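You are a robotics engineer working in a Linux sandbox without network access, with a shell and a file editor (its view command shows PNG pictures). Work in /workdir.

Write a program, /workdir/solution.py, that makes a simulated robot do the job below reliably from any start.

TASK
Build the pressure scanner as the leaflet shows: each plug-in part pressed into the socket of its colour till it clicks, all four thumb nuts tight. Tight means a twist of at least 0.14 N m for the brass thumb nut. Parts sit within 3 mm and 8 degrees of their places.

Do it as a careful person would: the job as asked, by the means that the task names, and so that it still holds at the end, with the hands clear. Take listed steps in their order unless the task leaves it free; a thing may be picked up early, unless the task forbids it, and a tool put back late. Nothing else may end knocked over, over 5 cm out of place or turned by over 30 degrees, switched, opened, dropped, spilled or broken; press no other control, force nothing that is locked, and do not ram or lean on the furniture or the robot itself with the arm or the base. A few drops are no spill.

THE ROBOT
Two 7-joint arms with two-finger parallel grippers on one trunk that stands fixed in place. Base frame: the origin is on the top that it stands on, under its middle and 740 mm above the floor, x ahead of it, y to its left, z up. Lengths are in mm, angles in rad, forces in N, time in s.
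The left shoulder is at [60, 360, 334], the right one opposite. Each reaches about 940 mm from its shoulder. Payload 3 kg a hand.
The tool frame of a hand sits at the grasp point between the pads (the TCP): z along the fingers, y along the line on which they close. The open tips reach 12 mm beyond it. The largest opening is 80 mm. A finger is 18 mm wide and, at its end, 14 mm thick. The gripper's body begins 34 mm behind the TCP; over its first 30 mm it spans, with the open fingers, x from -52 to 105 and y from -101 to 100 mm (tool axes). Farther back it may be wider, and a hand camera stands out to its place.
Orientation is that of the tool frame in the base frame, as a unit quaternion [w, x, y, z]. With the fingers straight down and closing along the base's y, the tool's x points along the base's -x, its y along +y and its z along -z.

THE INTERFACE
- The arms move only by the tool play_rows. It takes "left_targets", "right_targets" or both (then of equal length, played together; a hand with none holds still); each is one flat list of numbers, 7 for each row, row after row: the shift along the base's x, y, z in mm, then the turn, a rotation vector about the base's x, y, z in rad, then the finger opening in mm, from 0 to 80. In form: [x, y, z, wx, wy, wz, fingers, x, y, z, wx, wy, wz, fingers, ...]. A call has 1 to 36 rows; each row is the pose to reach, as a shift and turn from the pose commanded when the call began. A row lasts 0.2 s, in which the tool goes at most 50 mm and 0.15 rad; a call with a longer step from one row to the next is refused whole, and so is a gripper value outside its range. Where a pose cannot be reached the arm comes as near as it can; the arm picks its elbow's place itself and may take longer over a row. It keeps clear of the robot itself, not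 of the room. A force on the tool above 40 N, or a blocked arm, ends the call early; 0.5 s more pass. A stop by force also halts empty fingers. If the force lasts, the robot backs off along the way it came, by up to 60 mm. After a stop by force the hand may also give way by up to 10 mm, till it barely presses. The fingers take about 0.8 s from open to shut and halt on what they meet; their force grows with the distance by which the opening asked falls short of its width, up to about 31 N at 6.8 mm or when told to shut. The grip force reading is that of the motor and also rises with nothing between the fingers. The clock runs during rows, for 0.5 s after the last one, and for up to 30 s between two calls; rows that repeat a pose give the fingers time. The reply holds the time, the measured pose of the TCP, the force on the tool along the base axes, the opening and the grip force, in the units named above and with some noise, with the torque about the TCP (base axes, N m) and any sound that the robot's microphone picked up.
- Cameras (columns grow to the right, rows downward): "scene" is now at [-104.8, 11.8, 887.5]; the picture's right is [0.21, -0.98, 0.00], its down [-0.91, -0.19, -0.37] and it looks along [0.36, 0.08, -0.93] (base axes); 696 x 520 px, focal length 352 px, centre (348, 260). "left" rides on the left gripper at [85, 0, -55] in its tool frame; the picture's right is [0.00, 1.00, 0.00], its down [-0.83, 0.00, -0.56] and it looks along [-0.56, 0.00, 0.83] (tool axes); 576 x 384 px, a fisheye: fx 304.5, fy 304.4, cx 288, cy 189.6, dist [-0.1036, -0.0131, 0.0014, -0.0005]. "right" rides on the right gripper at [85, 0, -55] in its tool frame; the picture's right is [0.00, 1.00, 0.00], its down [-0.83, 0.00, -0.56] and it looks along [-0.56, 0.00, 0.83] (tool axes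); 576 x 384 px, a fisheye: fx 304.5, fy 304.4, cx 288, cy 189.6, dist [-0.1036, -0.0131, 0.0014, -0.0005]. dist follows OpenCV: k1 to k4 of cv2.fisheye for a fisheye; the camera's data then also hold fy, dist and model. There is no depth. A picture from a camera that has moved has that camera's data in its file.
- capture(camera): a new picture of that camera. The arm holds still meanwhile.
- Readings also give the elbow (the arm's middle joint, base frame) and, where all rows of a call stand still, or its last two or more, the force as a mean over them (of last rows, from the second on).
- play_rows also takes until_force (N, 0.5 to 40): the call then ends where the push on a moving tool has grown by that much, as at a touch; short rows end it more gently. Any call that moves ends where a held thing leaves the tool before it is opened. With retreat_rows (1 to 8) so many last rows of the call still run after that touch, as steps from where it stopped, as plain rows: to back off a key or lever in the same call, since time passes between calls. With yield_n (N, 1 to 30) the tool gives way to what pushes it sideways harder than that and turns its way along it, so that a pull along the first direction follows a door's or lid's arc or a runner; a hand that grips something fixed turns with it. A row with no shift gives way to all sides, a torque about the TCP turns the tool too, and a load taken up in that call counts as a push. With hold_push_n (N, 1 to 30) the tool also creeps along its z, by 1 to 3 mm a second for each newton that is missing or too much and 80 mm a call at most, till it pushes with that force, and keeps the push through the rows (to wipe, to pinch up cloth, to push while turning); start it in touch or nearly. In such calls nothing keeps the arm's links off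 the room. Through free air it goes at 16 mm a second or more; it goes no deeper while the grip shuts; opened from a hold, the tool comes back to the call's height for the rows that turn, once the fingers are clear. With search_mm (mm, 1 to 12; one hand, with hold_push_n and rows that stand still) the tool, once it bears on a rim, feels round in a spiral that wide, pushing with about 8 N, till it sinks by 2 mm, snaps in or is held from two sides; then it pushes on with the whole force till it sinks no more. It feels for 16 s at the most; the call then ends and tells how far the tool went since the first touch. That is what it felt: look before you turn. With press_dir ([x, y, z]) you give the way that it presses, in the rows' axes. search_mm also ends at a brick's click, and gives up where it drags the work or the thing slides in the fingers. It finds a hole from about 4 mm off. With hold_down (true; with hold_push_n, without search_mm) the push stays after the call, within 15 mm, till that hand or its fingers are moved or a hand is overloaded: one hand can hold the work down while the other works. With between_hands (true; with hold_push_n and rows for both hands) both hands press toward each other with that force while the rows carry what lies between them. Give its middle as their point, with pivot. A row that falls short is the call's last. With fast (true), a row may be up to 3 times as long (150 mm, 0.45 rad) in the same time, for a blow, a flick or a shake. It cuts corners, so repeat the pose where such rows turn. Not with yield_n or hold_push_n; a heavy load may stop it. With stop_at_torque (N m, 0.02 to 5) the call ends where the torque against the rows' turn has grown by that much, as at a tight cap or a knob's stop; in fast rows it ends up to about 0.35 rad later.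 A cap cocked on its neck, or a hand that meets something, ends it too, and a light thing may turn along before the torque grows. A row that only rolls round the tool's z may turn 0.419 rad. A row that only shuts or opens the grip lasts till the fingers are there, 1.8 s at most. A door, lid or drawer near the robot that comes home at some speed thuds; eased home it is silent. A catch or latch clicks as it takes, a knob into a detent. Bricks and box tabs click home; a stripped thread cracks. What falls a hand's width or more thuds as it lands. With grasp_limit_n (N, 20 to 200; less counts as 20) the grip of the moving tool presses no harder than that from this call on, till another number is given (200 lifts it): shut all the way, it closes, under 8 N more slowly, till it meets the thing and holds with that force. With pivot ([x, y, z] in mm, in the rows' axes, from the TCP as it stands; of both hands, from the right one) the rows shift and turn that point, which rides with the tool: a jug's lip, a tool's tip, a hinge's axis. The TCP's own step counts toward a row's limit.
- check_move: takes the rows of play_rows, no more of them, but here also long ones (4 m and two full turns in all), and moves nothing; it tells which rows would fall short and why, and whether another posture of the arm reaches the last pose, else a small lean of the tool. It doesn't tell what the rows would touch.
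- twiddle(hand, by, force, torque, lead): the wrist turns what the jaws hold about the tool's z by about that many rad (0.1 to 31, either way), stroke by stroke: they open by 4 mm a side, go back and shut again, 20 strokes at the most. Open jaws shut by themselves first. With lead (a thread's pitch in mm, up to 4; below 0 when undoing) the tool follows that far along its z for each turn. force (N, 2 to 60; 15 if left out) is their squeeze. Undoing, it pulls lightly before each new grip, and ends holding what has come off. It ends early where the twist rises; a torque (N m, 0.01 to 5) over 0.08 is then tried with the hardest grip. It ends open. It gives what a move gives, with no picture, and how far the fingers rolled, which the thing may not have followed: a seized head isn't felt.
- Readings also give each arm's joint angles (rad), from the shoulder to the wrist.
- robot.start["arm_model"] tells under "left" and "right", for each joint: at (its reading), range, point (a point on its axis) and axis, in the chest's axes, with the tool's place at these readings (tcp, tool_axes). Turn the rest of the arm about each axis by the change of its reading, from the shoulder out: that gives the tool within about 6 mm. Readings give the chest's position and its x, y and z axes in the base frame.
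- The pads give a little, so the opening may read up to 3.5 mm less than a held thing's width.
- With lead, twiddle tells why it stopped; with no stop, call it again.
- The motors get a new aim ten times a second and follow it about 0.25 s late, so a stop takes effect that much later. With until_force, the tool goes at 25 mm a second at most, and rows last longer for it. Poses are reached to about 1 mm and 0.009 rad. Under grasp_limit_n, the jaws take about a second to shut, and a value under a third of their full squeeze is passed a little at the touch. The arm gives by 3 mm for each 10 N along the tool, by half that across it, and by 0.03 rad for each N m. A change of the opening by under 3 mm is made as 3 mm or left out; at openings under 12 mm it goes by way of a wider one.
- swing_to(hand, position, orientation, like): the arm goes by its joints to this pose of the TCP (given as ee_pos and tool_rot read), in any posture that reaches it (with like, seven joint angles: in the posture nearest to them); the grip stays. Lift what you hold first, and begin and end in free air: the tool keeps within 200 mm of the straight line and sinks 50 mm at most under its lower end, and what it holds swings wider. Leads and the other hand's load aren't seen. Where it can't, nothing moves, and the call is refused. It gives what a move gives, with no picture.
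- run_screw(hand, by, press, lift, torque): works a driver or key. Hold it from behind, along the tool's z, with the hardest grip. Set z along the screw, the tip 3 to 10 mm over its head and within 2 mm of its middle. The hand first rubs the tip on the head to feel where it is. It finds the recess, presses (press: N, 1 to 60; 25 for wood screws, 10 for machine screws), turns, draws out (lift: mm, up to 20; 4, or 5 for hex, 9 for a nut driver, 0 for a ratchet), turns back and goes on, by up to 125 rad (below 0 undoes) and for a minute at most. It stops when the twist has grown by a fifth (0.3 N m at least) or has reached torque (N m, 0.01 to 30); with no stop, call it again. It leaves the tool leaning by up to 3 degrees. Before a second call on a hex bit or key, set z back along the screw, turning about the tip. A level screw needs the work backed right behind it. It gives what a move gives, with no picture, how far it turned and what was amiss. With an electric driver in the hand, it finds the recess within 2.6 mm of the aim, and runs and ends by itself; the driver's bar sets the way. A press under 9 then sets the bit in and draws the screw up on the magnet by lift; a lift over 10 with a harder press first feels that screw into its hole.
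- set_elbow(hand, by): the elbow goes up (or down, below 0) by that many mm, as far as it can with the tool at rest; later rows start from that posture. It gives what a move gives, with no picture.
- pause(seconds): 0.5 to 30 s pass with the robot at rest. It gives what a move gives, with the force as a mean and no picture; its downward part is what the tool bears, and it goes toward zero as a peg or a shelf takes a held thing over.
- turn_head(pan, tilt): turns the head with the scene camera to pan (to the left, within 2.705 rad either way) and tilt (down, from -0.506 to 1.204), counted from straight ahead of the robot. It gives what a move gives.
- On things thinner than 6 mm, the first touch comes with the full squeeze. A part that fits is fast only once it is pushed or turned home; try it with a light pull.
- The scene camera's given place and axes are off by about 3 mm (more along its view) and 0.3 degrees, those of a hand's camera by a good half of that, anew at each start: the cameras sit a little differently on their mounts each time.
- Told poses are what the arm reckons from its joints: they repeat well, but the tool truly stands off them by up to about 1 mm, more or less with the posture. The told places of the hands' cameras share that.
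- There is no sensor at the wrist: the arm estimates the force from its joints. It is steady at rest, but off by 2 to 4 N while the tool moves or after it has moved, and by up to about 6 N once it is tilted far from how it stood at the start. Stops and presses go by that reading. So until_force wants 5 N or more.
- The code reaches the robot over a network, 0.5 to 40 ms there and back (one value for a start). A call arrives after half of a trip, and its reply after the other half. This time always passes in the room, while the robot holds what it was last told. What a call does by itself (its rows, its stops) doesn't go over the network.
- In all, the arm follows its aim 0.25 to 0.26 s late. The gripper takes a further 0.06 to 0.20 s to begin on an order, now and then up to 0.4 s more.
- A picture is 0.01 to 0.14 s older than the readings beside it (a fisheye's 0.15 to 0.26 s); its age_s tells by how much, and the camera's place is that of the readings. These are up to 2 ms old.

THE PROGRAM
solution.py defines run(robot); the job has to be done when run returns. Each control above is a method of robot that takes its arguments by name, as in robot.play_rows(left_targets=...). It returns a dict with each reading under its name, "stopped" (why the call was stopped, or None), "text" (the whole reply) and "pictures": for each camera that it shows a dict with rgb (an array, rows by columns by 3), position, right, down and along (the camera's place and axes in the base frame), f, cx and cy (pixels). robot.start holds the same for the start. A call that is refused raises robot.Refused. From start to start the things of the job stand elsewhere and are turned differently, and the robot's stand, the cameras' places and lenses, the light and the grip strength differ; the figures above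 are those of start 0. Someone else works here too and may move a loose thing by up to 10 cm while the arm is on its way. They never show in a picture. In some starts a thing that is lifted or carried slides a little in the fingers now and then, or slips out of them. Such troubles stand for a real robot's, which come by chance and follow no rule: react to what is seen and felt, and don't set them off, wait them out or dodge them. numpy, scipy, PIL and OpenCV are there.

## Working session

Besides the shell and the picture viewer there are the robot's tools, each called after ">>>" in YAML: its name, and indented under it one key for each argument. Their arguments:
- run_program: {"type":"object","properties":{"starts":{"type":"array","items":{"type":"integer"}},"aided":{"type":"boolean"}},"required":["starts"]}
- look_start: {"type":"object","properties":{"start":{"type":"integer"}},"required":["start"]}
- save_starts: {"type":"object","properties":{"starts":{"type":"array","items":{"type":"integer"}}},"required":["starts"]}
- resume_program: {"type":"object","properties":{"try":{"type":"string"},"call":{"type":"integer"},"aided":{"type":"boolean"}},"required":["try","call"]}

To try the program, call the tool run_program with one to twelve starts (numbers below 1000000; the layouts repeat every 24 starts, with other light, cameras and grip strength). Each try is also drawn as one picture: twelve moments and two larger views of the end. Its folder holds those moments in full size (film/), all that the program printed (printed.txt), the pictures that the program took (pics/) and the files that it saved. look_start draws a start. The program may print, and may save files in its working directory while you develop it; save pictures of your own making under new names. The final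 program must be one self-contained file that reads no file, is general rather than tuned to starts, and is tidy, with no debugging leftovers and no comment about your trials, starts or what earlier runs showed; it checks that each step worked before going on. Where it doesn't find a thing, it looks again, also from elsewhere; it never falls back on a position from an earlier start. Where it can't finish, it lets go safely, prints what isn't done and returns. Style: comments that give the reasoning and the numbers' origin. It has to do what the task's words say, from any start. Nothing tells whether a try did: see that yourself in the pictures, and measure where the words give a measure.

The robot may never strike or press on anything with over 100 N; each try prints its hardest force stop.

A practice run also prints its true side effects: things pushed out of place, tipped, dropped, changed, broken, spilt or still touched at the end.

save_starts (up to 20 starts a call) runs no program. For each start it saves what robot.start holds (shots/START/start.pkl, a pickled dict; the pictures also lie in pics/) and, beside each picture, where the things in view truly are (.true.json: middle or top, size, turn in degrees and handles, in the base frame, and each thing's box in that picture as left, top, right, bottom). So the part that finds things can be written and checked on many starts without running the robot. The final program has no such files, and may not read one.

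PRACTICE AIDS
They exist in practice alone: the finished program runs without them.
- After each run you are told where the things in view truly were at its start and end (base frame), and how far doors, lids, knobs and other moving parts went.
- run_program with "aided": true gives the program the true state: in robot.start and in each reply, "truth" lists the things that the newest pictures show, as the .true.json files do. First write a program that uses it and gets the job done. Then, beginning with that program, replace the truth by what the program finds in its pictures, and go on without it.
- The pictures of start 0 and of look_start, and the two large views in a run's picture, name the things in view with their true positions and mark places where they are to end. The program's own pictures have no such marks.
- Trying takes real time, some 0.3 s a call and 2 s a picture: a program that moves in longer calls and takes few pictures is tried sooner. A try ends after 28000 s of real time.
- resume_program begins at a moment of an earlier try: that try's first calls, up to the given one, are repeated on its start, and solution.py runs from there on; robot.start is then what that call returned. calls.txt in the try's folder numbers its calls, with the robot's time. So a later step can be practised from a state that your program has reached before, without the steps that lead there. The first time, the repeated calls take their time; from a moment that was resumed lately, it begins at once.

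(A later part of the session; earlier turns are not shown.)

```bash
cd /workdir; ls; wc -l src/*; cat src/00_head.py src/10_geometry.py src/15_colours.py src/20_shapes.py src/25_parts.py
```

```text
dev
pics
runs
shots
solution.py
src
start0
   16 src/00_head.py
   91 src/10_geometry.py
   59 src/15_colours.py
  159 src/20_shapes.py
  112 src/25_parts.py
  156 src/30_view.py
  105 src/35_match.py
  132 src/40_find.py
  146 src/50_arm.py
  124 src/60_motion.py
  156 src/70_space.py
  134 src/75_lookout.py
  194 src/80_grasp.py
  362 src/90_job.py
 1946 total
"""Builds the pressure scanner in the order of its leaflet.

Lengths are in mm, angles in rad, forces in N. A pose is a 4 x 4 matrix in the base frame.
"""
import contextlib
import copy
import functools
import heapq
import math
import time
import typing

import cv2
import numpy as np
from scipy.spatial.transform import Rotation


# ------------------------------------------------------------------------------------ geometry

X, Y, Z = np.eye(3)


def unit(v):
    return v / (np.linalg.norm(v, axis=-1, keepdims=True) + 1e-12)


def rotation(vector):
    return Rotation.from_rotvec(np.reshape(vector, (-1, 3))).as_matrix().reshape(np.shape(vector) + (3,))


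def turn_between(a, b):
    """The rotation vector, in the base's axes, that turns pose a to pose b."""
    return Rotation.from_matrix(b[:3, :3] @ a[:3, :3].T).as_rotvec()


def pose_of(position=(0, 0, 0), axes=np.eye(3)):
    """One pose, or a stack of them where the arguments are stacks."""
    position = np.asarray(position, float)
    pose = np.zeros(np.broadcast_shapes(position.shape[:-1], axes.shape[:-2]) + (4, 4))
    pose[..., :3, :3], pose[..., :3, 3], pose[..., 3, 3] = axes, position, 1
    return pose


def level_pose(position, yaw):
    return pose_of(position, rotation(np.multiply.outer(yaw, Z)))


def yaw_of(pose):
    return math.atan2(pose[1, 0], pose[0, 0])


def shifted(pose, by):
    return pose_of(pose[..., :3, 3] + by, pose[..., :3, :3])


def inverse(pose):
    return np.linalg.inv(pose)


def turned(pose, vectors):
    return vectors @ np.swapaxes(pose[..., :3, :3], -1, -2)


def placed(pose, points):
    return turned(pose, points) + pose[..., None, :3, 3]


def nudged(pose, values, pivot=np.zeros(3), axes=np.eye(3)):
    """The pose shifted by values[:3] and turned by values[3:] about a point of its own."""
    centred = pose @ pose_of(pivot)
    shift, turn = values[..., :3] @ axes.T, values[..., 3:] @ axes.T
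    return pose_of(centred[..., :3, 3] + shift, rotation(turn) @ centred[..., :3, :3]) @ pose_of(-pivot)


def distance(a, b):
    return float(np.linalg.norm(a[:3, 3] - b[:3, 3]))


def grid(*axes):
    """All combinations of the values along the axes, one to a row."""
    return np.stack(np.meshgrid(*axes, indexing="ij"), -1).reshape(-1, len(axes)).astype(float)


def spread(low, high, step):
    """Evenly spaced values from low to high, no more than step apart."""
    return np.linspace(low, high, math.ceil((high - low) / step - 1e-9) + 1)


def circle(count):
    return np.arange(count) * 2 * math.pi / count


def box_distance(points, low, high):
    """Signed distance of points from a box whose sides lie along the axes."""
    excess = np.maximum(np.asarray(low) - points, points - np.asarray(high))
    return np.linalg.norm(np.maximum(excess, 0), axis=-1) + np.minimum(excess.max(-1), 0)


def behind_boxes(points, eye, boxes):
    """For each point and each (low, high) box: does the box cut the line of sight?"""
    sight = eye - points
    length = np.linalg.norm(sight, axis=1, keepdims=True)
    reach = (boxes[None] - points[:, None, None]) / (sight / length + 1e-12)[:, None, None]
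    enter, leave = reach.min(2).max(2), reach.max(2).min(2)
    # A line that merely starts on the box or grazes it passes.
    return np.minimum(leave, length) - np.maximum(enter, 0) > 0.3



# -------------------------------------------------------------------------------------- colours
# Colours are taken relative to the teal table top, which cancels each camera's cast and the
# light's strength. A shade is a range of log(red / green), of log(blue / green) and of log
# brightness; the ranges hold what the hand cameras show of the kit in light and in shadow.

ANY = (-9, 9)
SHADES = {
    "table": ((-0.15, 0.15), (-0.13, 0.13), ANY),
    "red": ((0.75, 9), (-0.24, 0.04), ANY),
    "pink": ((0.6, 1.3), (0.04, 0.4), ANY),
    "orange": ((0.7, 1.4), (-1.1, -0.24), ANY),
    "yellow": ((0.25, 0.68), (-9, -0.38), ANY),
    "olive": ((-0.1, 0.68), (-9, -0.2), ANY),
    "green": ((-0.6, 0.14), (-0.6, -0.14), ANY),
    "blue": ((-0.7, 0.36), (0.24, 9), ANY),
    "neutral": ((0.17, 0.6), (-0.4, 0.14), ANY),
    "grey": ((0.17, 0.5), (-0.2, 0.14), (-0.9, 9)),
    "light": ((0.17, 0.62), (-0.2, 0.14), (-0.15, 9)),
    "black": ((0.15, 0.62), (-0.35, 0.2), (-9, -0.25)),
    "hole": (ANY, ANY, (-9, -0.6)),
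    "mirror": (ANY, ANY, ANY),
}
# How a finish looks where it faces up and where it faces sideways: metal mirrors the table.
FINISHES = {"white": ("light", "grey"), "steel": ("light", "mirror"), "brass": ("yellow", "olive")}


def tones_of(rgb):
    red, green, blue = np.moveaxis(np.log(rgb + 6), -1, 0)  # the 6 calms the grain in black
    return np.stack([red - green, blue - green, np.maximum(np.maximum(red, green), blue)], -1)


def table_tone(views):
    """The commonest tone in pictures that look down on the table."""
    tones = np.vstack([tones_of(view.rgb[20:250:3, 100:480:3]).reshape(-1, 3) for view in views])
    counts, reds, blues = np.histogram2d(*tones[:, :2].T, 50, [(-1, 1), (-1, 1)])
    i, j = np.unravel_index(cv2.blur(counts, (3, 3)).argmax(), counts.shape)
    return np.median(tones[np.abs(tones[:, :2] - [reds[i], blues[j]]).max(1) < 0.1], 0)


def likeness(tones, ranges):
    """From 1 well inside a shade's ranges down to 0 well outside."""
    low, high = np.array(ranges, np.float32).T
    depth = np.minimum(tones - low, high - tones) / np.array([0.1, 0.1, 0.3], np.float32)
    return np.clip(0.5 + depth, 0, 1).prod(-1)


def shades_of(rgb, table):
    """For each of the SHADES, a picture of how well each pixel has it."""
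    tones = tones_of(rgb) - table
    # Brightness counts against the table close by, so that the arm's shadow does not matter.
    bare = likeness(tones, SHADES["table"])
    sums = cv2.resize(np.dstack([bare * tones[..., 2], bare]), None, fx=1 / 8, fy=1 / 8, interpolation=cv2.INTER_AREA)
    sums = cv2.GaussianBlur(sums, (0, 0), 3) + 0.05 * cv2.GaussianBlur(sums, (0, 0), 15)
    tones[..., 2] -= cv2.resize(sums[..., 0] / (sums[..., 1] + 1e-6), bare.shape[::-1])
    shades = {name: likeness(tones, ranges) for name, ranges in SHADES.items()}
    shades["mirror"] /= 2  # a mirror may show anything, which speaks neither for it nor against it
    return shades


# --------------------------------------------------------------------------------------- shapes

def even_directions(count):
    height = 1 - (2 * np.arange(count) + 1) / count
    angle, radius = np.arange(count) * math.pi * (3 - math.sqrt(5)), np.sqrt(1 - height ** 2)
    return np.column_stack([radius * np.cos(angle), radius * np.sin(angle), height])


DIRECTIONS = even_directions(600)  # about 8 degrees apart


def inner(low, high, step):
    """The middles of equal pieces, each about step long."""
    count = max(1, round((high - low) / step))
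    return low + (np.arange(count) + 0.5) * (high - low) / count


def spokes(radius, step):
    angles = circle(max(8, round(2 * math.pi * radius / step)))
    return np.column_stack([np.cos(angles), np.sin(angles), 0 * angles])


class Shape:
    """A rigid thing made of blocks and upright cylinders, sampled for matching with pictures.

    An edge sample holds a point, its tangent, the normals of the two faces that meet there,
    a radius (for the outline of a cylinder, which shifts with the point of view), the index
    of its solid and a weight. A face sample holds a point, its normal, its solid, the area
    that it counts for, and its shade when it faces up and when it faces sideways.
    """

    def __init__(self, step):
        self.step = step
        self.edges = np.zeros((0, 15))
        self.faces = np.zeros((0, 10))
        self.solids = np.zeros((0, 2, 3))
        self.screens = np.zeros((0, 2, 3))  # boxes that do nothing but hide it

    def _add_edge(self, points, tangent, first, second, radius=0, weight=1):
        tail = np.array([radius, len(self.solids) - 1, weight], float)
        rows = np.hstack(np.broadcast_arrays(points, tangent, first, second, tail))
        self.edges = np.vstack([self.edges, rows])

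    def _add_face(self, points, normal, area, finish):
        if finish:
            shades = [list(SHADES).index(shade) for shade in FINISHES.get(finish, (finish, finish))]
            tail = np.tile([len(self.solids) - 1, area / len(points), *shades], (len(points), 1))
            self.faces = np.vstack([self.faces, np.hstack([*np.broadcast_arrays(points, normal), tail])])

    def block(self, middle, size, bottom, top, finish, weight=1, step=None):
        step = step or self.step
        ends = np.array([[middle[0] - size[0] / 2, middle[1] - size[1] / 2, bottom],
                         [middle[0] + size[0] / 2, middle[1] + size[1] / 2, top]])
        self.solids = np.concatenate([self.solids, ends[None]])
        thin = top - bottom < 2.5  # its lower edges blur into the upper ones
        axes = np.eye(3)
        for a, b, c in ((0, 1, 2), (1, 0, 2), (2, 0, 1)):
            for i, j in ((0, 0), (0, 1), (1, 0), (1, 1)):
                if not thin or (a != 2 and j == 1):
                    points = grid(inner(*ends[:, a], step), [ends[i, b]], [ends[j, c]]) @ axes[[a, b, c]]
                    self._add_edge(points, axes[a], (2 * i - 1) * axes[b], (2 * j - 1) * axes[c], weight=weight)
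            for i in (0, 1):
                if not thin or a == 2:
                    points = grid([ends[i, a]], *(inner(*ends[:, k], 1.5 * step) for k in (b, c))) @ axes[[a, b, c]]
                    area = np.prod(ends[1, [b, c]] - ends[0, [b, c]])
                    self._add_face(points, (2 * i - 1) * axes[a], weight * area, finish)
        return self

    def cylinder(self, middle, radius, bottom, top, finish, bore=0, weight=1, emphasis=1):
        """With emphasis, a small feature that tells which way round a thing is counts for more."""
        x, y = middle
        self.solids = np.concatenate([self.solids, [[[x - radius, y - radius, bottom], [x + radius, y + radius, top]]]])
        outward = spokes(radius, self.step)
        for height in inner(bottom, top, self.step):
            self._add_face([x, y, height] + radius * outward, outward,
                           emphasis * 2 * math.pi * radius * min(self.step, top - bottom), finish)
            for side in (-radius, radius):
                self._add_edge(np.array([[x, y, height]]), Z, Z, -Z, side, weight)
        for height, normal in ((bottom, -Z), (top, Z)):
            self._add_edge([x, y, height] + radius * outward, np.cross(Z, outward), normal, outward, weight=weight)
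            rings = np.vstack([r * spokes(r, self.step) for r in inner(bore, radius, self.step)])
            self._add_face([x, y, height] + rings, normal, emphasis * math.pi * (radius ** 2 - bore ** 2), finish)
            if bore:
                self.ring(middle, bore, height, normal, weight)
                self._add_face([x, y, height] + bore / 2 * spokes(0, 1), normal, 3 * math.pi * bore ** 2, "hole")
        return self

    def ring(self, middle, radius, height, normal=Z, weight=1):
        """A circle drawn on a face of the solid that was added last."""
        outward = spokes(radius, self.step)
        self._add_edge([*middle, height] + radius * outward, np.cross(Z, outward), normal, normal, weight=weight)
        return self

    def frame(self, middle, size, height, weight=1):
        """A rectangle drawn on top of the solid that was added last."""
        for a, along, across in ((0, X, Y), (1, Y, X)):
            for side in (-0.5, 0.5):
                run = inner(-size[a] / 2, size[a] / 2, self.step)
                points = [*middle, height] + np.outer(run, along) + side * size[1 - a] * across
                self._add_edge(points, along, Z, Z, weight=weight)
        return self

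    def joined(self, other, shift):
        """A new shape of this one and another on top of it, which is shifted but not turned."""
        edges, faces = other.edges.copy(), other.faces[::3].copy()  # fewer samples do for the whole
        faces[:, 7] *= 3
        edges[:, :3] += shift
        faces[:, :3] += shift
        edges[:, 13] += len(self.solids)
        faces[:, 6] += len(self.solids)
        lit = box_distance(self.faces[:, :2], *(other.bounds + shift)[:, :2]) > 0  # the rest is in deep shade
        whole = Shape(self.step)
        whole.edges, whole.faces = np.vstack([self.edges, edges]), np.vstack([self.faces[lit], faces])
        whole.solids = np.concatenate([self.solids, other.solids + shift])
        return whole

    def set_on(self, other, shift):
        """This shape, as far as it shows when it is joined to the other with that shift."""
        shape = copy.copy(self)
        shape.screens = other.solids - shift
        return shape

    def _unhidden(self, points, solid, eye):
        hidden = behind_boxes(points, eye, np.concatenate([self.solids, self.screens]))
        hidden[np.arange(len(points)), solid.astype(int)] = False
        return ~hidden.any(1)

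    def edges_seen(self, eye):
        """Points, tangents and weights of the edges in sight from eye (in the shape's frame)."""
        points, tangents = self.edges[:, :3], self.edges[:, 3:6]
        points = points + self.edges[:, 12:13] * unit(np.cross(tangents, eye - points))
        sight = unit(eye - points)
        facing = np.maximum((sight * self.edges[:, 6:9]).sum(1), (sight * self.edges[:, 9:12]).sum(1))
        # A face seen nearly edge-on is too narrow to resolve; a cylinder's outline always shows.
        seen = (facing > 0.12) | (self.edges[:, 12] != 0)
        seen[seen] = self._unhidden(points[seen], self.edges[seen, 13], eye)
        return points[seen], tangents[seen], self.edges[seen, 14]

    @functools.lru_cache(maxsize=None)
    def areas_seen(self, direction):
        """The apparent area of each face sample from one of the DIRECTIONS."""
        areas = self.faces[:, 7] * np.maximum(self.faces[:, 3:6] @ DIRECTIONS[direction], 0)
        seen = areas > 0
        areas[seen] *= self._unhidden(self.faces[seen, :3], self.faces[seen, 6], 1e4 * DIRECTIONS[direction])
        return areas

    @property
    def points(self):
        return np.vstack([self.edges[:, :3], self.faces[:, :3]])

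    @property
    def bounds(self):
        return np.array([self.solids[:, 0].min(0), self.solids[:, 1].max(0)])

    @property
    def middle(self):
        return self.bounds.mean(0)


# ---------------------------------------------------------------------------------------- parts
# All sizes were measured on the kit with the hand cameras. A part's frame has its origin under
# its middle, and its axes run like the base's once the part is in place.

POSTS = [(-62, 40), (62, 40), (62, -8), (-62, -8)]
POST_TOP = 55
SENSOR_SOCKETS = {"white": (48, -32), "blue": (16, -32), "yellow": (-16, -32), "red": (-48, -32)}


def base_shape():
    shape = Shape(2).block((0, 0), (149, 103), 11, 13, "white", weight=0.5, step=6)
    shape.block((0, 0), (120, 80), 0, 10, None, weight=0, step=40)  # its feet do not show
    for foot in POSTS + [(-62, -42), (0, -42), (62, -42)]:
        shape.cylinder(foot, 4.6, 13.4, 21, "brass", emphasis=4)
    for post in POSTS:
        shape.cylinder(post, 2.45, 21.4, POST_TOP - 1, None)
    return shape


def board_shape(size, colour, holes, sockets):
    shape = Shape(1.5).block((0, 0), size, 0, 2, colour, weight=0.5, step=5)
    for hole in holes:
        shape.ring(hole, 2.8, 2.2).ring(hole, 5.05, 2.2)
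    for middle, outside, inside, top, finish in sockets:
        shape.block(middle, outside, 2, top, finish, step=2.5).frame(middle, inside, top, weight=0.5)
    return shape


def sensor_board_shape():
    sockets = [(middle, (20, 20), (16, 11), 9, colour) for colour, middle in SENSOR_SOCKETS.items()]
    shape = board_shape((143.7, 97.6), "green", POSTS, sockets)
    return shape.block((0, 4), (35.8, 13.8), 2, 14.8, "black", step=2.5)


def logger_board_shape():
    sockets = [((-16, 0), (40, 20.2), (32.4, 12.4), 12, "black"), ((24, 0), (18, 22), (12, 16.2), 12, "orange")]
    return board_shape((143.6, 65.7), "blue", grid([-62, 62], [-24, 24]), sockets)


def sensor_shape(colour):
    shape = Shape(1.5).block((0, 0), (17.8, 17.8), 6, 18, colour).block((0, 0), (13.8, 9), 0, 6, "black")
    for x in (-4.5, 4.5):
        shape.cylinder((x, 0), 1.8, 18, 24.5, "black", weight=0.5, emphasis=2)
    return shape


def terminal_shape():
    shape = Shape(1.5).block((0, 0), (9, 13.8), 0, 6, "black").block((0, 0), (15.8, 19.8), 6, 20, "orange")
    for y in (-5, 5):
        shape.cylinder((0, y), 2.2, 20, 20.4, "steel", weight=0.5)
    return shape


def controller_shape():
    shape = Shape(1.5).block((0, 0), (30, 10), 0, 6, "black").block((0, 0), (39.8, 19.8), 6, 14, "black")
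    return shape.block((0, 0), (18, 14), 14, 16, "steel")


def spacer_shape():
    return Shape(1.5).cylinder((0, 0), 6, 0, 20, "steel", bore=2.8)


def nut_shape():
    return Shape(1.5).cylinder((0, 0), 8.85, 0, 12, "brass", bore=2.55)


class Kind(typing.NamedTuple):
    name: str
    shape: Shape
    shade: str  # it is spotted by a patch of this shade
    patch: float  # of about this radius
    least: float  # a match must be this good: between what it scores and what look-alikes do
    turns: int = 1  # in how many ways round it is the same
    pinch: tuple = ()  # where the pads hold it, high enough to clear what lies round its place
    widths: tuple = ()  # its width there along x and y; 0 where no finger fits

    @property
    def large(self):
        return self.turns == 1

    @property
    def plug(self):
        return self.turns == 2

    @property
    def round(self):
        return self.turns > 2


def sensor(colour):
    shade, least = ("light", 0.27) if colour == "white" else (colour, 0.15)
    return Kind(f"{colour} sensor", sensor_shape(colour), shade, 10, least, 2, (0, 0, 13.5), (18, 18))


BASE = Kind("base", base_shape(), "grey", 65, 0.2)
SENSOR_BOARD = Kind("sensor board", sensor_board_shape(), "green", 62, 0.2, 1, (0, 4, 9.5), (36, 14))
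LOGGER_BOARD = Kind("logger board", logger_board_shape(), "blue", 50, 0.2, 1, (-5, 0, 9.5), (0, 20))
TERMINAL = Kind("terminal block", terminal_shape(), "orange", 10, 0.2, 2, (0, 0, 14.5), (16, 20))
CONTROLLER = Kind("controller", controller_shape(), "neutral", 16, 0.1, 2, (0, 0, 13.5), (40, 20))
SPACER = Kind("spacer", spacer_shape(), "light", 6.5, 0.48, 24, (0, 0, 12), (12, 12))
NUT = Kind("thumb nut", nut_shape(), "yellow", 9, 0.42, 24, (0, 0, 12), (17.5, 17.5))

# The leaflet's steps 2 to 7: each part with its place in the base's frame.
STEPS = [(SENSOR_BOARD, (0, 0, 21)),
         *((sensor(colour), (*socket, 24.3)) for colour, socket in SENSOR_SOCKETS.items()),
         *((SPACER, (*post, 23)) for post in POSTS),
         (LOGGER_BOARD, (0, 16, 43)),
         *((NUT, (*post, 45)) for post in POSTS),
         (TERMINAL, (24, 16, 49.3)),
         (CONTROLLER, (-16, 16, 49.3))]
```

```bash
cd /workdir; cat src/30_view.py src/35_match.py src/40_find.py
```

```text
# ------------------------------------------------------------------------------------- pictures

# The hand camera in the tool frame (its axes: right, down, along), from the robot's description.
CAMERA = pose_of([85, 0, -55], np.array([[0, -0.8275, -0.5615], [1, 0, 0], [0, -0.5615, 0.8275]]))
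EDGE_CONTRAST = 0.9  # about three times what the cameras' grain gives in find_edges


def hand_boxes(gap):
    """What of the hand can block its camera's sight: body, finger roots and fingertips."""
    boxes = [[[-21, -104, -100], [21, 104, -33]]]
    for side in (-1, 1):
        for half_width, inner, outer, back, front in ((12, 0, 29, -40, -9), (10, -1.5, 17, -10, 12)):
            low, high = sorted((side * (gap / 2 + inner), side * (gap / 2 + outer)))
            boxes.append([[-half_width, low, back], [half_width, high, front]])
    return np.array(boxes, float)


def sample(image, pixels):
    """Bilinear values of an image at an array of (column, row) places."""
    flat = pixels.reshape(-1, 2).astype(np.float32)
    padded = np.zeros((-(-(len(flat) + 1) // 1024) * 1024, 2), np.float32)  # remap limits a side
    padded[:len(flat)] = flat
    values = cv2.remap(image, padded.reshape(-1, 1024, 2), None, cv2.INTER_LINEAR,
                       borderMode=cv2.BORDER_REPLICATE)
    return values.reshape(len(padded), -1)[:len(flat)].reshape(pixels.shape[:-1] + image.shape[2:])


class View:
    """A hand camera's picture. mount is the camera's true place relative to the told one."""

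    def __init__(self, picture, gap, mount=np.eye(4), table=None):
        axes = np.column_stack([picture["right"], picture["down"], picture["along"]])
        self.told = pose_of(picture["position"], Rotation.from_matrix(axes).as_matrix())
        self.pose, self.table = self.told @ mount, table
        self.focal = np.array([picture["f"], picture["fy"]])
        self.centre = np.array([picture["cx"], picture["cy"]]) - 0.5
        self.fisheye = picture["dist"]
        self.rgb = cv2.GaussianBlur(np.asarray(picture["rgb"], np.float32), (0, 0), 0.6)
        self.tool = self.told @ inverse(CAMERA)
        self.screens = [(self.tool, hand_boxes(gap))]  # (pose, boxes) of what stands in the way

    def past(self, pose, boxes):
        """The same view, knowing that these boxes hide what is behind them."""
        view = copy.copy(self)
        view.screens = [*self.screens, (pose, boxes)]
        for outdated in ("open", "votes"):
            vars(view).pop(outdated, None)
        return view

    @property
    def eye(self):
        return self.pose[:3, 3]

    def eye_in(self, pose):
        return (self.eye - pose[:3, 3]) @ pose[:3, :3]

    def _radius(self, angle):
        angle = np.minimum(angle, 1.45)
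        return angle * np.polyval([*self.fisheye[::-1], 1], angle * angle)

    def project(self, points):
        local = (points - self.eye) @ self.pose[:3, :3]
        off_axis = np.hypot(local[..., 0], local[..., 1]) + 1e-9
        scale = self._radius(np.arctan2(off_axis, local[..., 2])) / off_axis
        return self.centre + self.focal * local[..., :2] * scale[..., None]

    def rays(self, pixels):
        offset = (np.asarray(pixels, float) - self.centre) / self.focal
        angles = np.linspace(0, 1.39, 400)
        angle = np.interp(np.linalg.norm(offset, axis=-1), self._radius(angles), angles)[..., None]
        return np.concatenate([unit(offset) * np.sin(angle), np.cos(angle)], -1) @ self.pose[:3, :3].T

    def at_height(self, pixels, height):
        rays = self.rays(pixels)
        return self.eye + rays * ((height - self.eye[2]) / np.minimum(rays[..., 2:], -1e-3))

    def within(self, pixels, margin=3):
        size = np.array(self.rgb.shape[1::-1])
        inside = ((pixels > margin) & (pixels < size - 1 - margin)).all(-1)
        # The fisheye's image is a circle as wide as the picture.
        return inside & (np.linalg.norm(pixels - self.centre, axis=-1) < size[0] / 2 - 3 - margin)

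    def sees(self, points):
        seen = self.within(self.project(points))
        for pose, boxes in self.screens:
            seen[seen] = ~behind_boxes(placed(inverse(pose), points[seen]), self.eye_in(pose), boxes).any(1)
        return seen

    def open(self):
        """A mask of the pixels that show the scene, and not the hand or the lens's rim."""
        rows, columns = self.rgb.shape[:2]
        pixels = grid(inner(0, rows, 3), inner(0, columns, 3))[:, ::-1] - 0.5
        seen = self.sees(self.eye + 300 * self.rays(pixels)).reshape(round(rows / 3), -1)
        return cv2.resize(seen.astype(np.float32), (columns, rows))

    def shades(self):
        return shades_of(self.rgb, self.table)

    def votes(self):
        """The pictures of all SHADES, one under the other: 1 for, -1 against, 0 where hidden."""
        return np.vstack([(2 * shade - 1) * self.open for shade in self.shades.values()])

    def outline(self, shape, pose):
        """The shape's edge points in sight, with their pixels, normals in the picture and weights."""
        points, tangents, weights = shape.edges_seen(self.eye_in(pose))
        seen = self.sees(placed(pose, points))
        points, tangents, weights = points[seen], tangents[seen], weights[seen]
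        world = placed(pose, points)
        pixels = self.project(world)
        along = self.project(world + turned(pose, tangents)) - pixels
        # An edge that runs toward the camera covers fewer pixels and counts for less.
        length = np.linalg.norm(np.cross(turned(pose, tangents), unit(world - self.eye)), axis=1)
        return points, pixels, unit(along)[:, ::-1] * [1, -1], weights * length

    def find_edges(self, pixels, normals, span):
        """How far along each normal (within span pixels) the likeliest edge lies, and how sure."""
        steps = np.arange(-span - 1, span + 1.25, 0.5)
        line = pixels[:, None] + steps[:, None] * normals[:, None]
        aside = normals[:, None, ::-1] * [1, -1]
        profile = sum(sample(self.rgb, line + k * aside) for k in (-1, 0, 1)) / 3
        # Contrast relative to brightness, so that the edges of black parts count too.
        slope = np.linalg.norm(profile[:, 2:] - profile[:, :-2], axis=2)
        slope /= np.sqrt(profile.mean((1, 2)) + 10)[:, None]
        before, here, after = slope[:, :-2], slope[:, 1:-1], slope[:, 2:]
        offset = steps[2:-2] + 0.25 * (before - after) / np.minimum(before - 2 * here + after, -1e-6)
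        sure = np.where((here >= before) & (here > after), here ** 2 / (here ** 2 + EDGE_CONTRAST ** 2), 0)
        best = np.argmax(sure * here ** 0.25 * np.exp(-(steps[2:-2] / span) ** 2), axis=1)
        rows = np.arange(len(pixels))
        return np.clip(offset[rows, best], -span - 1, span + 1), sure[rows, best]


# The free rim of a finger's dark pad as the hand camera sees it, in the tool frame, hand open.
PAD_OUTLINE = np.array([[9.56, 43, 8.77], [9.56, 48.7, 8.77], [9.56, 48.7, -5.14],
                        [-9.56, 48.7, -5.14], [-9.56, 43, -5.14]])


def find_mount(views):
    """How a hand camera sits off its told place, from where its pictures show the open pads."""
    brightness = np.mean([view.rgb.mean(2) for view in views], 0)  # the background averages out
    view, points, normals = views[0], [], []
    for side in (-1, 1):
        corners = placed(view.tool, PAD_OUTLINE * [1, side, 1])
        for start, end in zip(corners, corners[1:]):
            points += list(np.linspace(start, end, 14)[2:-2])
            normals += [side * unit(view.project(end) - view.project(start))[::-1] * [1, -1]] * 10
    shift = np.zeros(3)
    for step, width in ((0.8, 2), (0.25, 1), (0.06, 0.7)):
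        shifts = shift + step * grid(*[np.arange(-8, 9)] * 3)
        pixels = view.project(np.array(points) - turned(view.told, shifts)[:, None])
        contrast = np.subtract(*(sample(brightness, pixels + out * np.array(normals)) for out in (width, -width)))
        shift = shifts[np.arcsinh(contrast / 20).sum(1).argmax()]
    return pose_of(shift)


# ------------------------------------------------------------------------------------- matching

EDGE_NOISE = 0.7  # pixels; more than the scatter, since neighbouring samples err alike
VIEW_SLACK = 0.7  # the arm reckons its place differently by about this much in another posture
NARROW, WIDE = (4, 2.5, 1.5, 1.5), (7, 4, 2.5, 1.5, 1.5)  # pixels searched, round by round
RANDOM = np.random.default_rng(0)


def settle(shape, views, arrange, spreads, spans):
    """Fits the shape's edges to those in the pictures by robust Gauss-Newton steps.

    arrange(values) gives the shape's pose for each view; the values start at zero and are
    expected to stay within their spreads. Each span is one round of matching, that many pixels
    wide. Returns the values and the share of the edges that were found.
    """
    values = np.zeros(len(spreads))
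    prior = np.diag(1 / np.square(spreads))
    nudges = np.diag(np.asarray(spreads) * 1e-3)
    for span in spans:
        outlines = [view.outline(shape, pose) for view, pose in zip(views, arrange(values))]
        weights = np.concatenate([outline[3] for outline in outlines])
        if weights.sum() < 8:
            return values, 0.0
        found = [view.find_edges(*outline[1:3], span) for view, outline in zip(views, outlines)]
        offsets, sure = map(np.concatenate, zip(*found))
        jacobian = np.column_stack([
            np.concatenate([((view.project(placed(pose, points)) - pixels) * normals).sum(1)
                            for view, pose, (points, pixels, normals, _)
                            in zip(views, arrange(values + nudge), outlines)]) / nudge.sum()
            for nudge in nudges])
        step = np.zeros_like(values)
        for _ in range(4):
            trust = weights * sure / (1 + ((offsets - jacobian @ step) / (0.4 * span)) ** 2) ** 2
            weighted = jacobian.T * trust / EDGE_NOISE ** 2
            step = np.linalg.solve(weighted @ jacobian + prior, weighted @ offsets - prior @ values)
        values = values + step
        share = float(np.average(sure * np.exp(-(offsets - jacobian @ step) ** 2), weights=weights))
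    return values, share


def agreement(shape, poses, views):
    """For each pose: the area in sight that has the right shade less the rest, and all of it."""
    points = placed(poses, shape.faces[:, :3])
    upward = poses[:, 2, :3] @ shape.faces[:, 3:6].T > 0.55
    shades = np.where(upward, shape.faces[:, 8], shape.faces[:, 9])
    telling = shades != list(SHADES).index("mirror")
    score = total = 0
    for view in views:
        sight = np.einsum("nij,ni->nj", poses[:, :3, :3], view.eye - poses[:, :3, 3]) - shape.middle
        areas = np.array([shape.areas_seen(k) for k in (sight @ DIRECTIONS.T).argmax(1)]) * telling
        seen = areas > 0
        pixels = np.clip(view.project(points[seen]), 0, np.array(view.open.shape[::-1]) - 1)
        owner = np.nonzero(seen)[0]
        total = total + np.bincount(owner, areas[seen] * sample(view.open, pixels), len(poses))
        pixels[:, 1] += len(view.open) * shades[seen]
        score = score + np.bincount(owner, areas[seen] * sample(view.votes, pixels), len(poses))
    return score, total


def climb(shape, poses, views, spreads, axes=np.eye(3)):
    """Improves each pose's agreement by random steps, which shrink as the worse poses drop out."""
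    for count, scale in ((60, 1), (30, 1), (20, 0.7), (12, 0.5), (10, 0.4), (8, 0.3), (6, 0.2)):
        steps = RANDOM.normal(size=(len(poses), np.clip(400 // len(poses), 4, 80), 6)) * spreads * scale
        steps[:, 0] = 0
        tries = nudged(poses[:, None], steps, shape.middle, axes)
        scores = agreement(shape, tries.reshape(-1, 4, 4), views)[0].reshape(len(poses), -1)
        poses = tries[np.arange(len(poses)), scores.argmax(1)][np.argsort(-scores.max(1))[:count]]
    return poses


class Match:
    """A shape fitted to pictures by its edges, and how well edges and colours bear it out.

    The pose is the one seen in the last view; the spreads tell how far from the guess it may be.
    """

    def __init__(self, shape, guess, views, spreads, axes=np.eye(3), spans=NARROW):
        def arrange(values):
            pose = nudged(guess, values[:6], shape.middle, axes)
            return [shifted(pose, slack) for slack in values[6:].reshape(-1, 3)] + [pose]

        values, self.edges = settle(shape, views, arrange, [*spreads] + [VIEW_SLACK] * 3 * (len(views) - 1), spans)
        poses = arrange(values)
        score, total = sum(np.ravel(agreement(shape, pose[None], [view])) for pose, view in zip(poses, views))
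        self.pose, self.views = poses[-1], views
        self.colours = score / max(total, 20)  # a few square millimetres in sight prove nothing
        self.quality = self.edges * max(self.colours, 0)
        # Where the thing is known to be about there, colours count less: glare and shade spoil them.
        self.fit = self.edges * (1 + self.colours) / 2


def best_of(matches):
    return max(matches, key=lambda match: match.quality)


def closest_of(matches):
    return max(matches, key=lambda match: match.fit)


def found_again(shape, guess, view, spreads):
    """The Match of a thing that should stand within a few millimetres of the guess."""
    guesses = [guess, *climb(shape, np.array([guess] * 10), [view], (3, 3, 0, 0, 0, spreads[5] / 3))[:2]]
    return closest_of(Match(shape, pose, [view], spreads, spans=WIDE) for pose in guesses)


# -------------------------------------------------------------------------------------- finding

# How far a fit may stray from its guess: shifts along, then turns about x, y and z.
FREE = (2, 2, 2, 0.12, 0.12, 0.12)
LEVEL = (2, 2, 2, 0.003, 0.003, 0.12)
ON_TABLE = (2, 2, 0.06, 0.002, 0.002, 0.12)
# Upright, on either side, on its head, and leaning on something.
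LIES = rotation(np.array([0 * X, X, Y, 2 * X, X / 2, Y / 2]) * math.pi / 2)


def squared_up(kind, pose):
    """Of the poses in which a round part looks the same, the one with z upward and y level."""
    if not kind.round:
        return pose
    up = pose[:3, 2] * math.copysign(1, pose[2, 2])
    across = unit(np.cross(Z, up) if up[2] < 0.995 else np.cross(up, X))
    axes = np.column_stack([np.cross(across, up), across, up])
    return pose_of(centre_of(kind, pose) - axes @ kind.shape.middle, axes)


def centre_of(kind, pose):
    return placed(pose, kind.shape.middle[None])[..., 0, :]


def levelled(kind, pose):
    """The pose tipped till the nearest of its axes is plumb."""
    axis = np.abs(pose[2, :3]).argmax()
    up = pose[:3, axis] * np.sign(pose[2, axis])
    turn = unit(np.cross(up, Z)) * math.acos(min(up[2], 1))
    return nudged(pose, np.array([0, 0, 0, *turn]), kind.shape.middle)


def on_table(kind, poses):
    return shifted(poses, -placed(poses, kind.shape.points)[..., 2:].min(-2) * Z)


def rest_fit(kind, guesses, views):
    """Fits a part at rest: leaning on something, level on something, or level on the table."""
    match = best_of(Match(kind.shape, guess, views, FREE) for guess in guesses)
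    leaning = squared_up(kind, match.pose)
    level = levelled(kind, leaning)
    lean = np.linalg.norm(turn_between(leaning, level)) * kind.patch
    height = level[2, 3] - on_table(kind, level)[2, 3]
    if height < 3.5:  # the lowest rail is 6 high
        sight = sum(unit(view.eye - level[:3, 3]) for view in views)  # along it the fit is least sure
        plain = Match(kind.shape, shifted(level, -height * sight / sight[2]), views, ON_TABLE)
    else:
        plain = Match(kind.shape, level, views, LEVEL)
    # A free fit always gains a little by following noise, so it has to be clearly better.
    if lean < 1.3 or height < -1 or match.quality < 1.15 * plain.quality:
        match = plain
    match.pose = squared_up(kind, match.pose)
    return match


def locate(kind, views, spot):
    """The best match for a part of this kind whose patch was seen at the spot."""
    lies = LIES[:1] if kind.large else LIES
    axes = (rotation(np.outer(circle(144 // len(lies)), Z))[:, None] @ lies).reshape(-1, 3, 3)
    raised = pose_of(spot - 5 * Z - axes @ kind.shape.middle, axes)
    guesses = np.concatenate([raised, on_table(kind, raised)])
    if kind.large:
        guesses = climb(kind.shape, guesses, views, (8, 8, 5, 0.1, 0.1, 0.1))
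    return rest_fit(kind, climb(kind.shape, guesses, views, np.multiply(FREE, [1] * 3 + [9 / kind.patch] * 3)), views)


def paint(picture, view, pose, boxes, value):
    """Paints over boxes, with 2 mm to spare, in a picture that belongs to the view."""
    for box in boxes:
        pixels = view.project(placed(pose, grid(*np.linspace(box[0] - 2, box[1] + 2, 5).T)))
        cv2.fillConvexPoly(picture, cv2.convexHull(pixels.round().astype(np.int32)), value)


def unexplained(view, shade, things):
    """The view's picture of a shade, without what known things (shape, pose) have of it."""
    picture = view.shades[shade].copy()
    for shape, pose in things:
        having = (shape.faces[:, 8:] == list(SHADES).index(shade)).any(1)
        boxes = shape.solids if shape is LEAFLET else shape.solids[np.unique(shape.faces[having, 6]).astype(int)]
        paint(picture, view, pose, boxes, 0)
    return picture


def plan_view(views, pictures, xs, ys, height):
    """The pictures laid onto a level plane; those that look straight down on a place count most."""
    points, sums = grid(xs, ys, [height]), 0
    for view, picture in zip(views, pictures):
        weight = unit(view.eye - points)[:, 2:] ** 6
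        sums = sums + weight * sample(np.dstack([picture * view.open, view.open]), view.project(points))
    return (sums[:, 0] / (sums[:, 1] + 1e-3)).reshape(len(xs), -1)


def spots(kind, views, things, low, high, heights):
    """Places between the corners low and high where the kind's patch stands out, and how clearly."""
    cell = kind.patch / 3
    xs, ys = (np.arange(low[k], high[k], cell) for k in (0, 1))
    radius = np.hypot(*np.mgrid[-6:7, -6:7]) / 3
    inside, around = radius <= 1, (radius > 1.3) & (radius <= 2)
    kernel = inside / inside.sum() - around / around.sum()
    pictures = [unexplained(view, kind.shade, things) for view in views]
    layers = np.array([cv2.filter2D(plan_view(views, pictures, xs, ys, z), -1, kernel) for z in heights])
    response = layers.max(0)
    i, j = np.nonzero((response > 0.3) & (response == cv2.dilate(response, np.ones((9, 9)))))
    places = np.column_stack([xs[i], ys[j], np.take(heights, layers.argmax(0)[i, j])])
    free = body_distance(places) > 0
    return places[free], response[i, j][free]


# The leaflet leans back at 60 degrees on its stand. Its frame lies in the middle of its lower
# edge with x up the sheet; the block takes in the stand behind it.
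LEAFLET = Shape(100).block((153, 0), (306, 424), -170, 0, None)
LEAFLET_LEAN = pose_of(axes=rotation(-math.pi / 3 * Y))


def find_leaflet(views):
    """The leaflet's pose, from where the table shows beside its lower edge and its sides."""
    foot = pose_of(500 * X)
    # Search all that lies ahead, pin down the lower edge, slide along it, and polish.
    for step, counts in ((16, (12, 18, 4)), (4, (5, 0, 4)), (4, (1, 60, 1)), (1.5, (3, 3, 3))):
        tries = grid(*(np.arange(-n, n + 1) for n in counts)) * step
        feet, scores = foot @ level_pose(tries * [1, 1, 0], tries[:, 2] / 250), 0
        for outward in (-1, 1):
            off = outward * (0.6 * step + 1)
            rim = np.vstack([grid([-off], spread(-190, 190, 40), [0]),
                             grid(spread(20, 140, 40), [-210 - off, 210 + off], [0])])
            for view in views:
                bare = (2 * view.shades["table"] - 1) * view.open
                scores = scores + outward * sample(bare, view.project(placed(feet @ LEAFLET_LEAN, rim))).sum(1)
        foot = feet[scores.argmax()]
    return foot @ LEAFLET_LEAN
```

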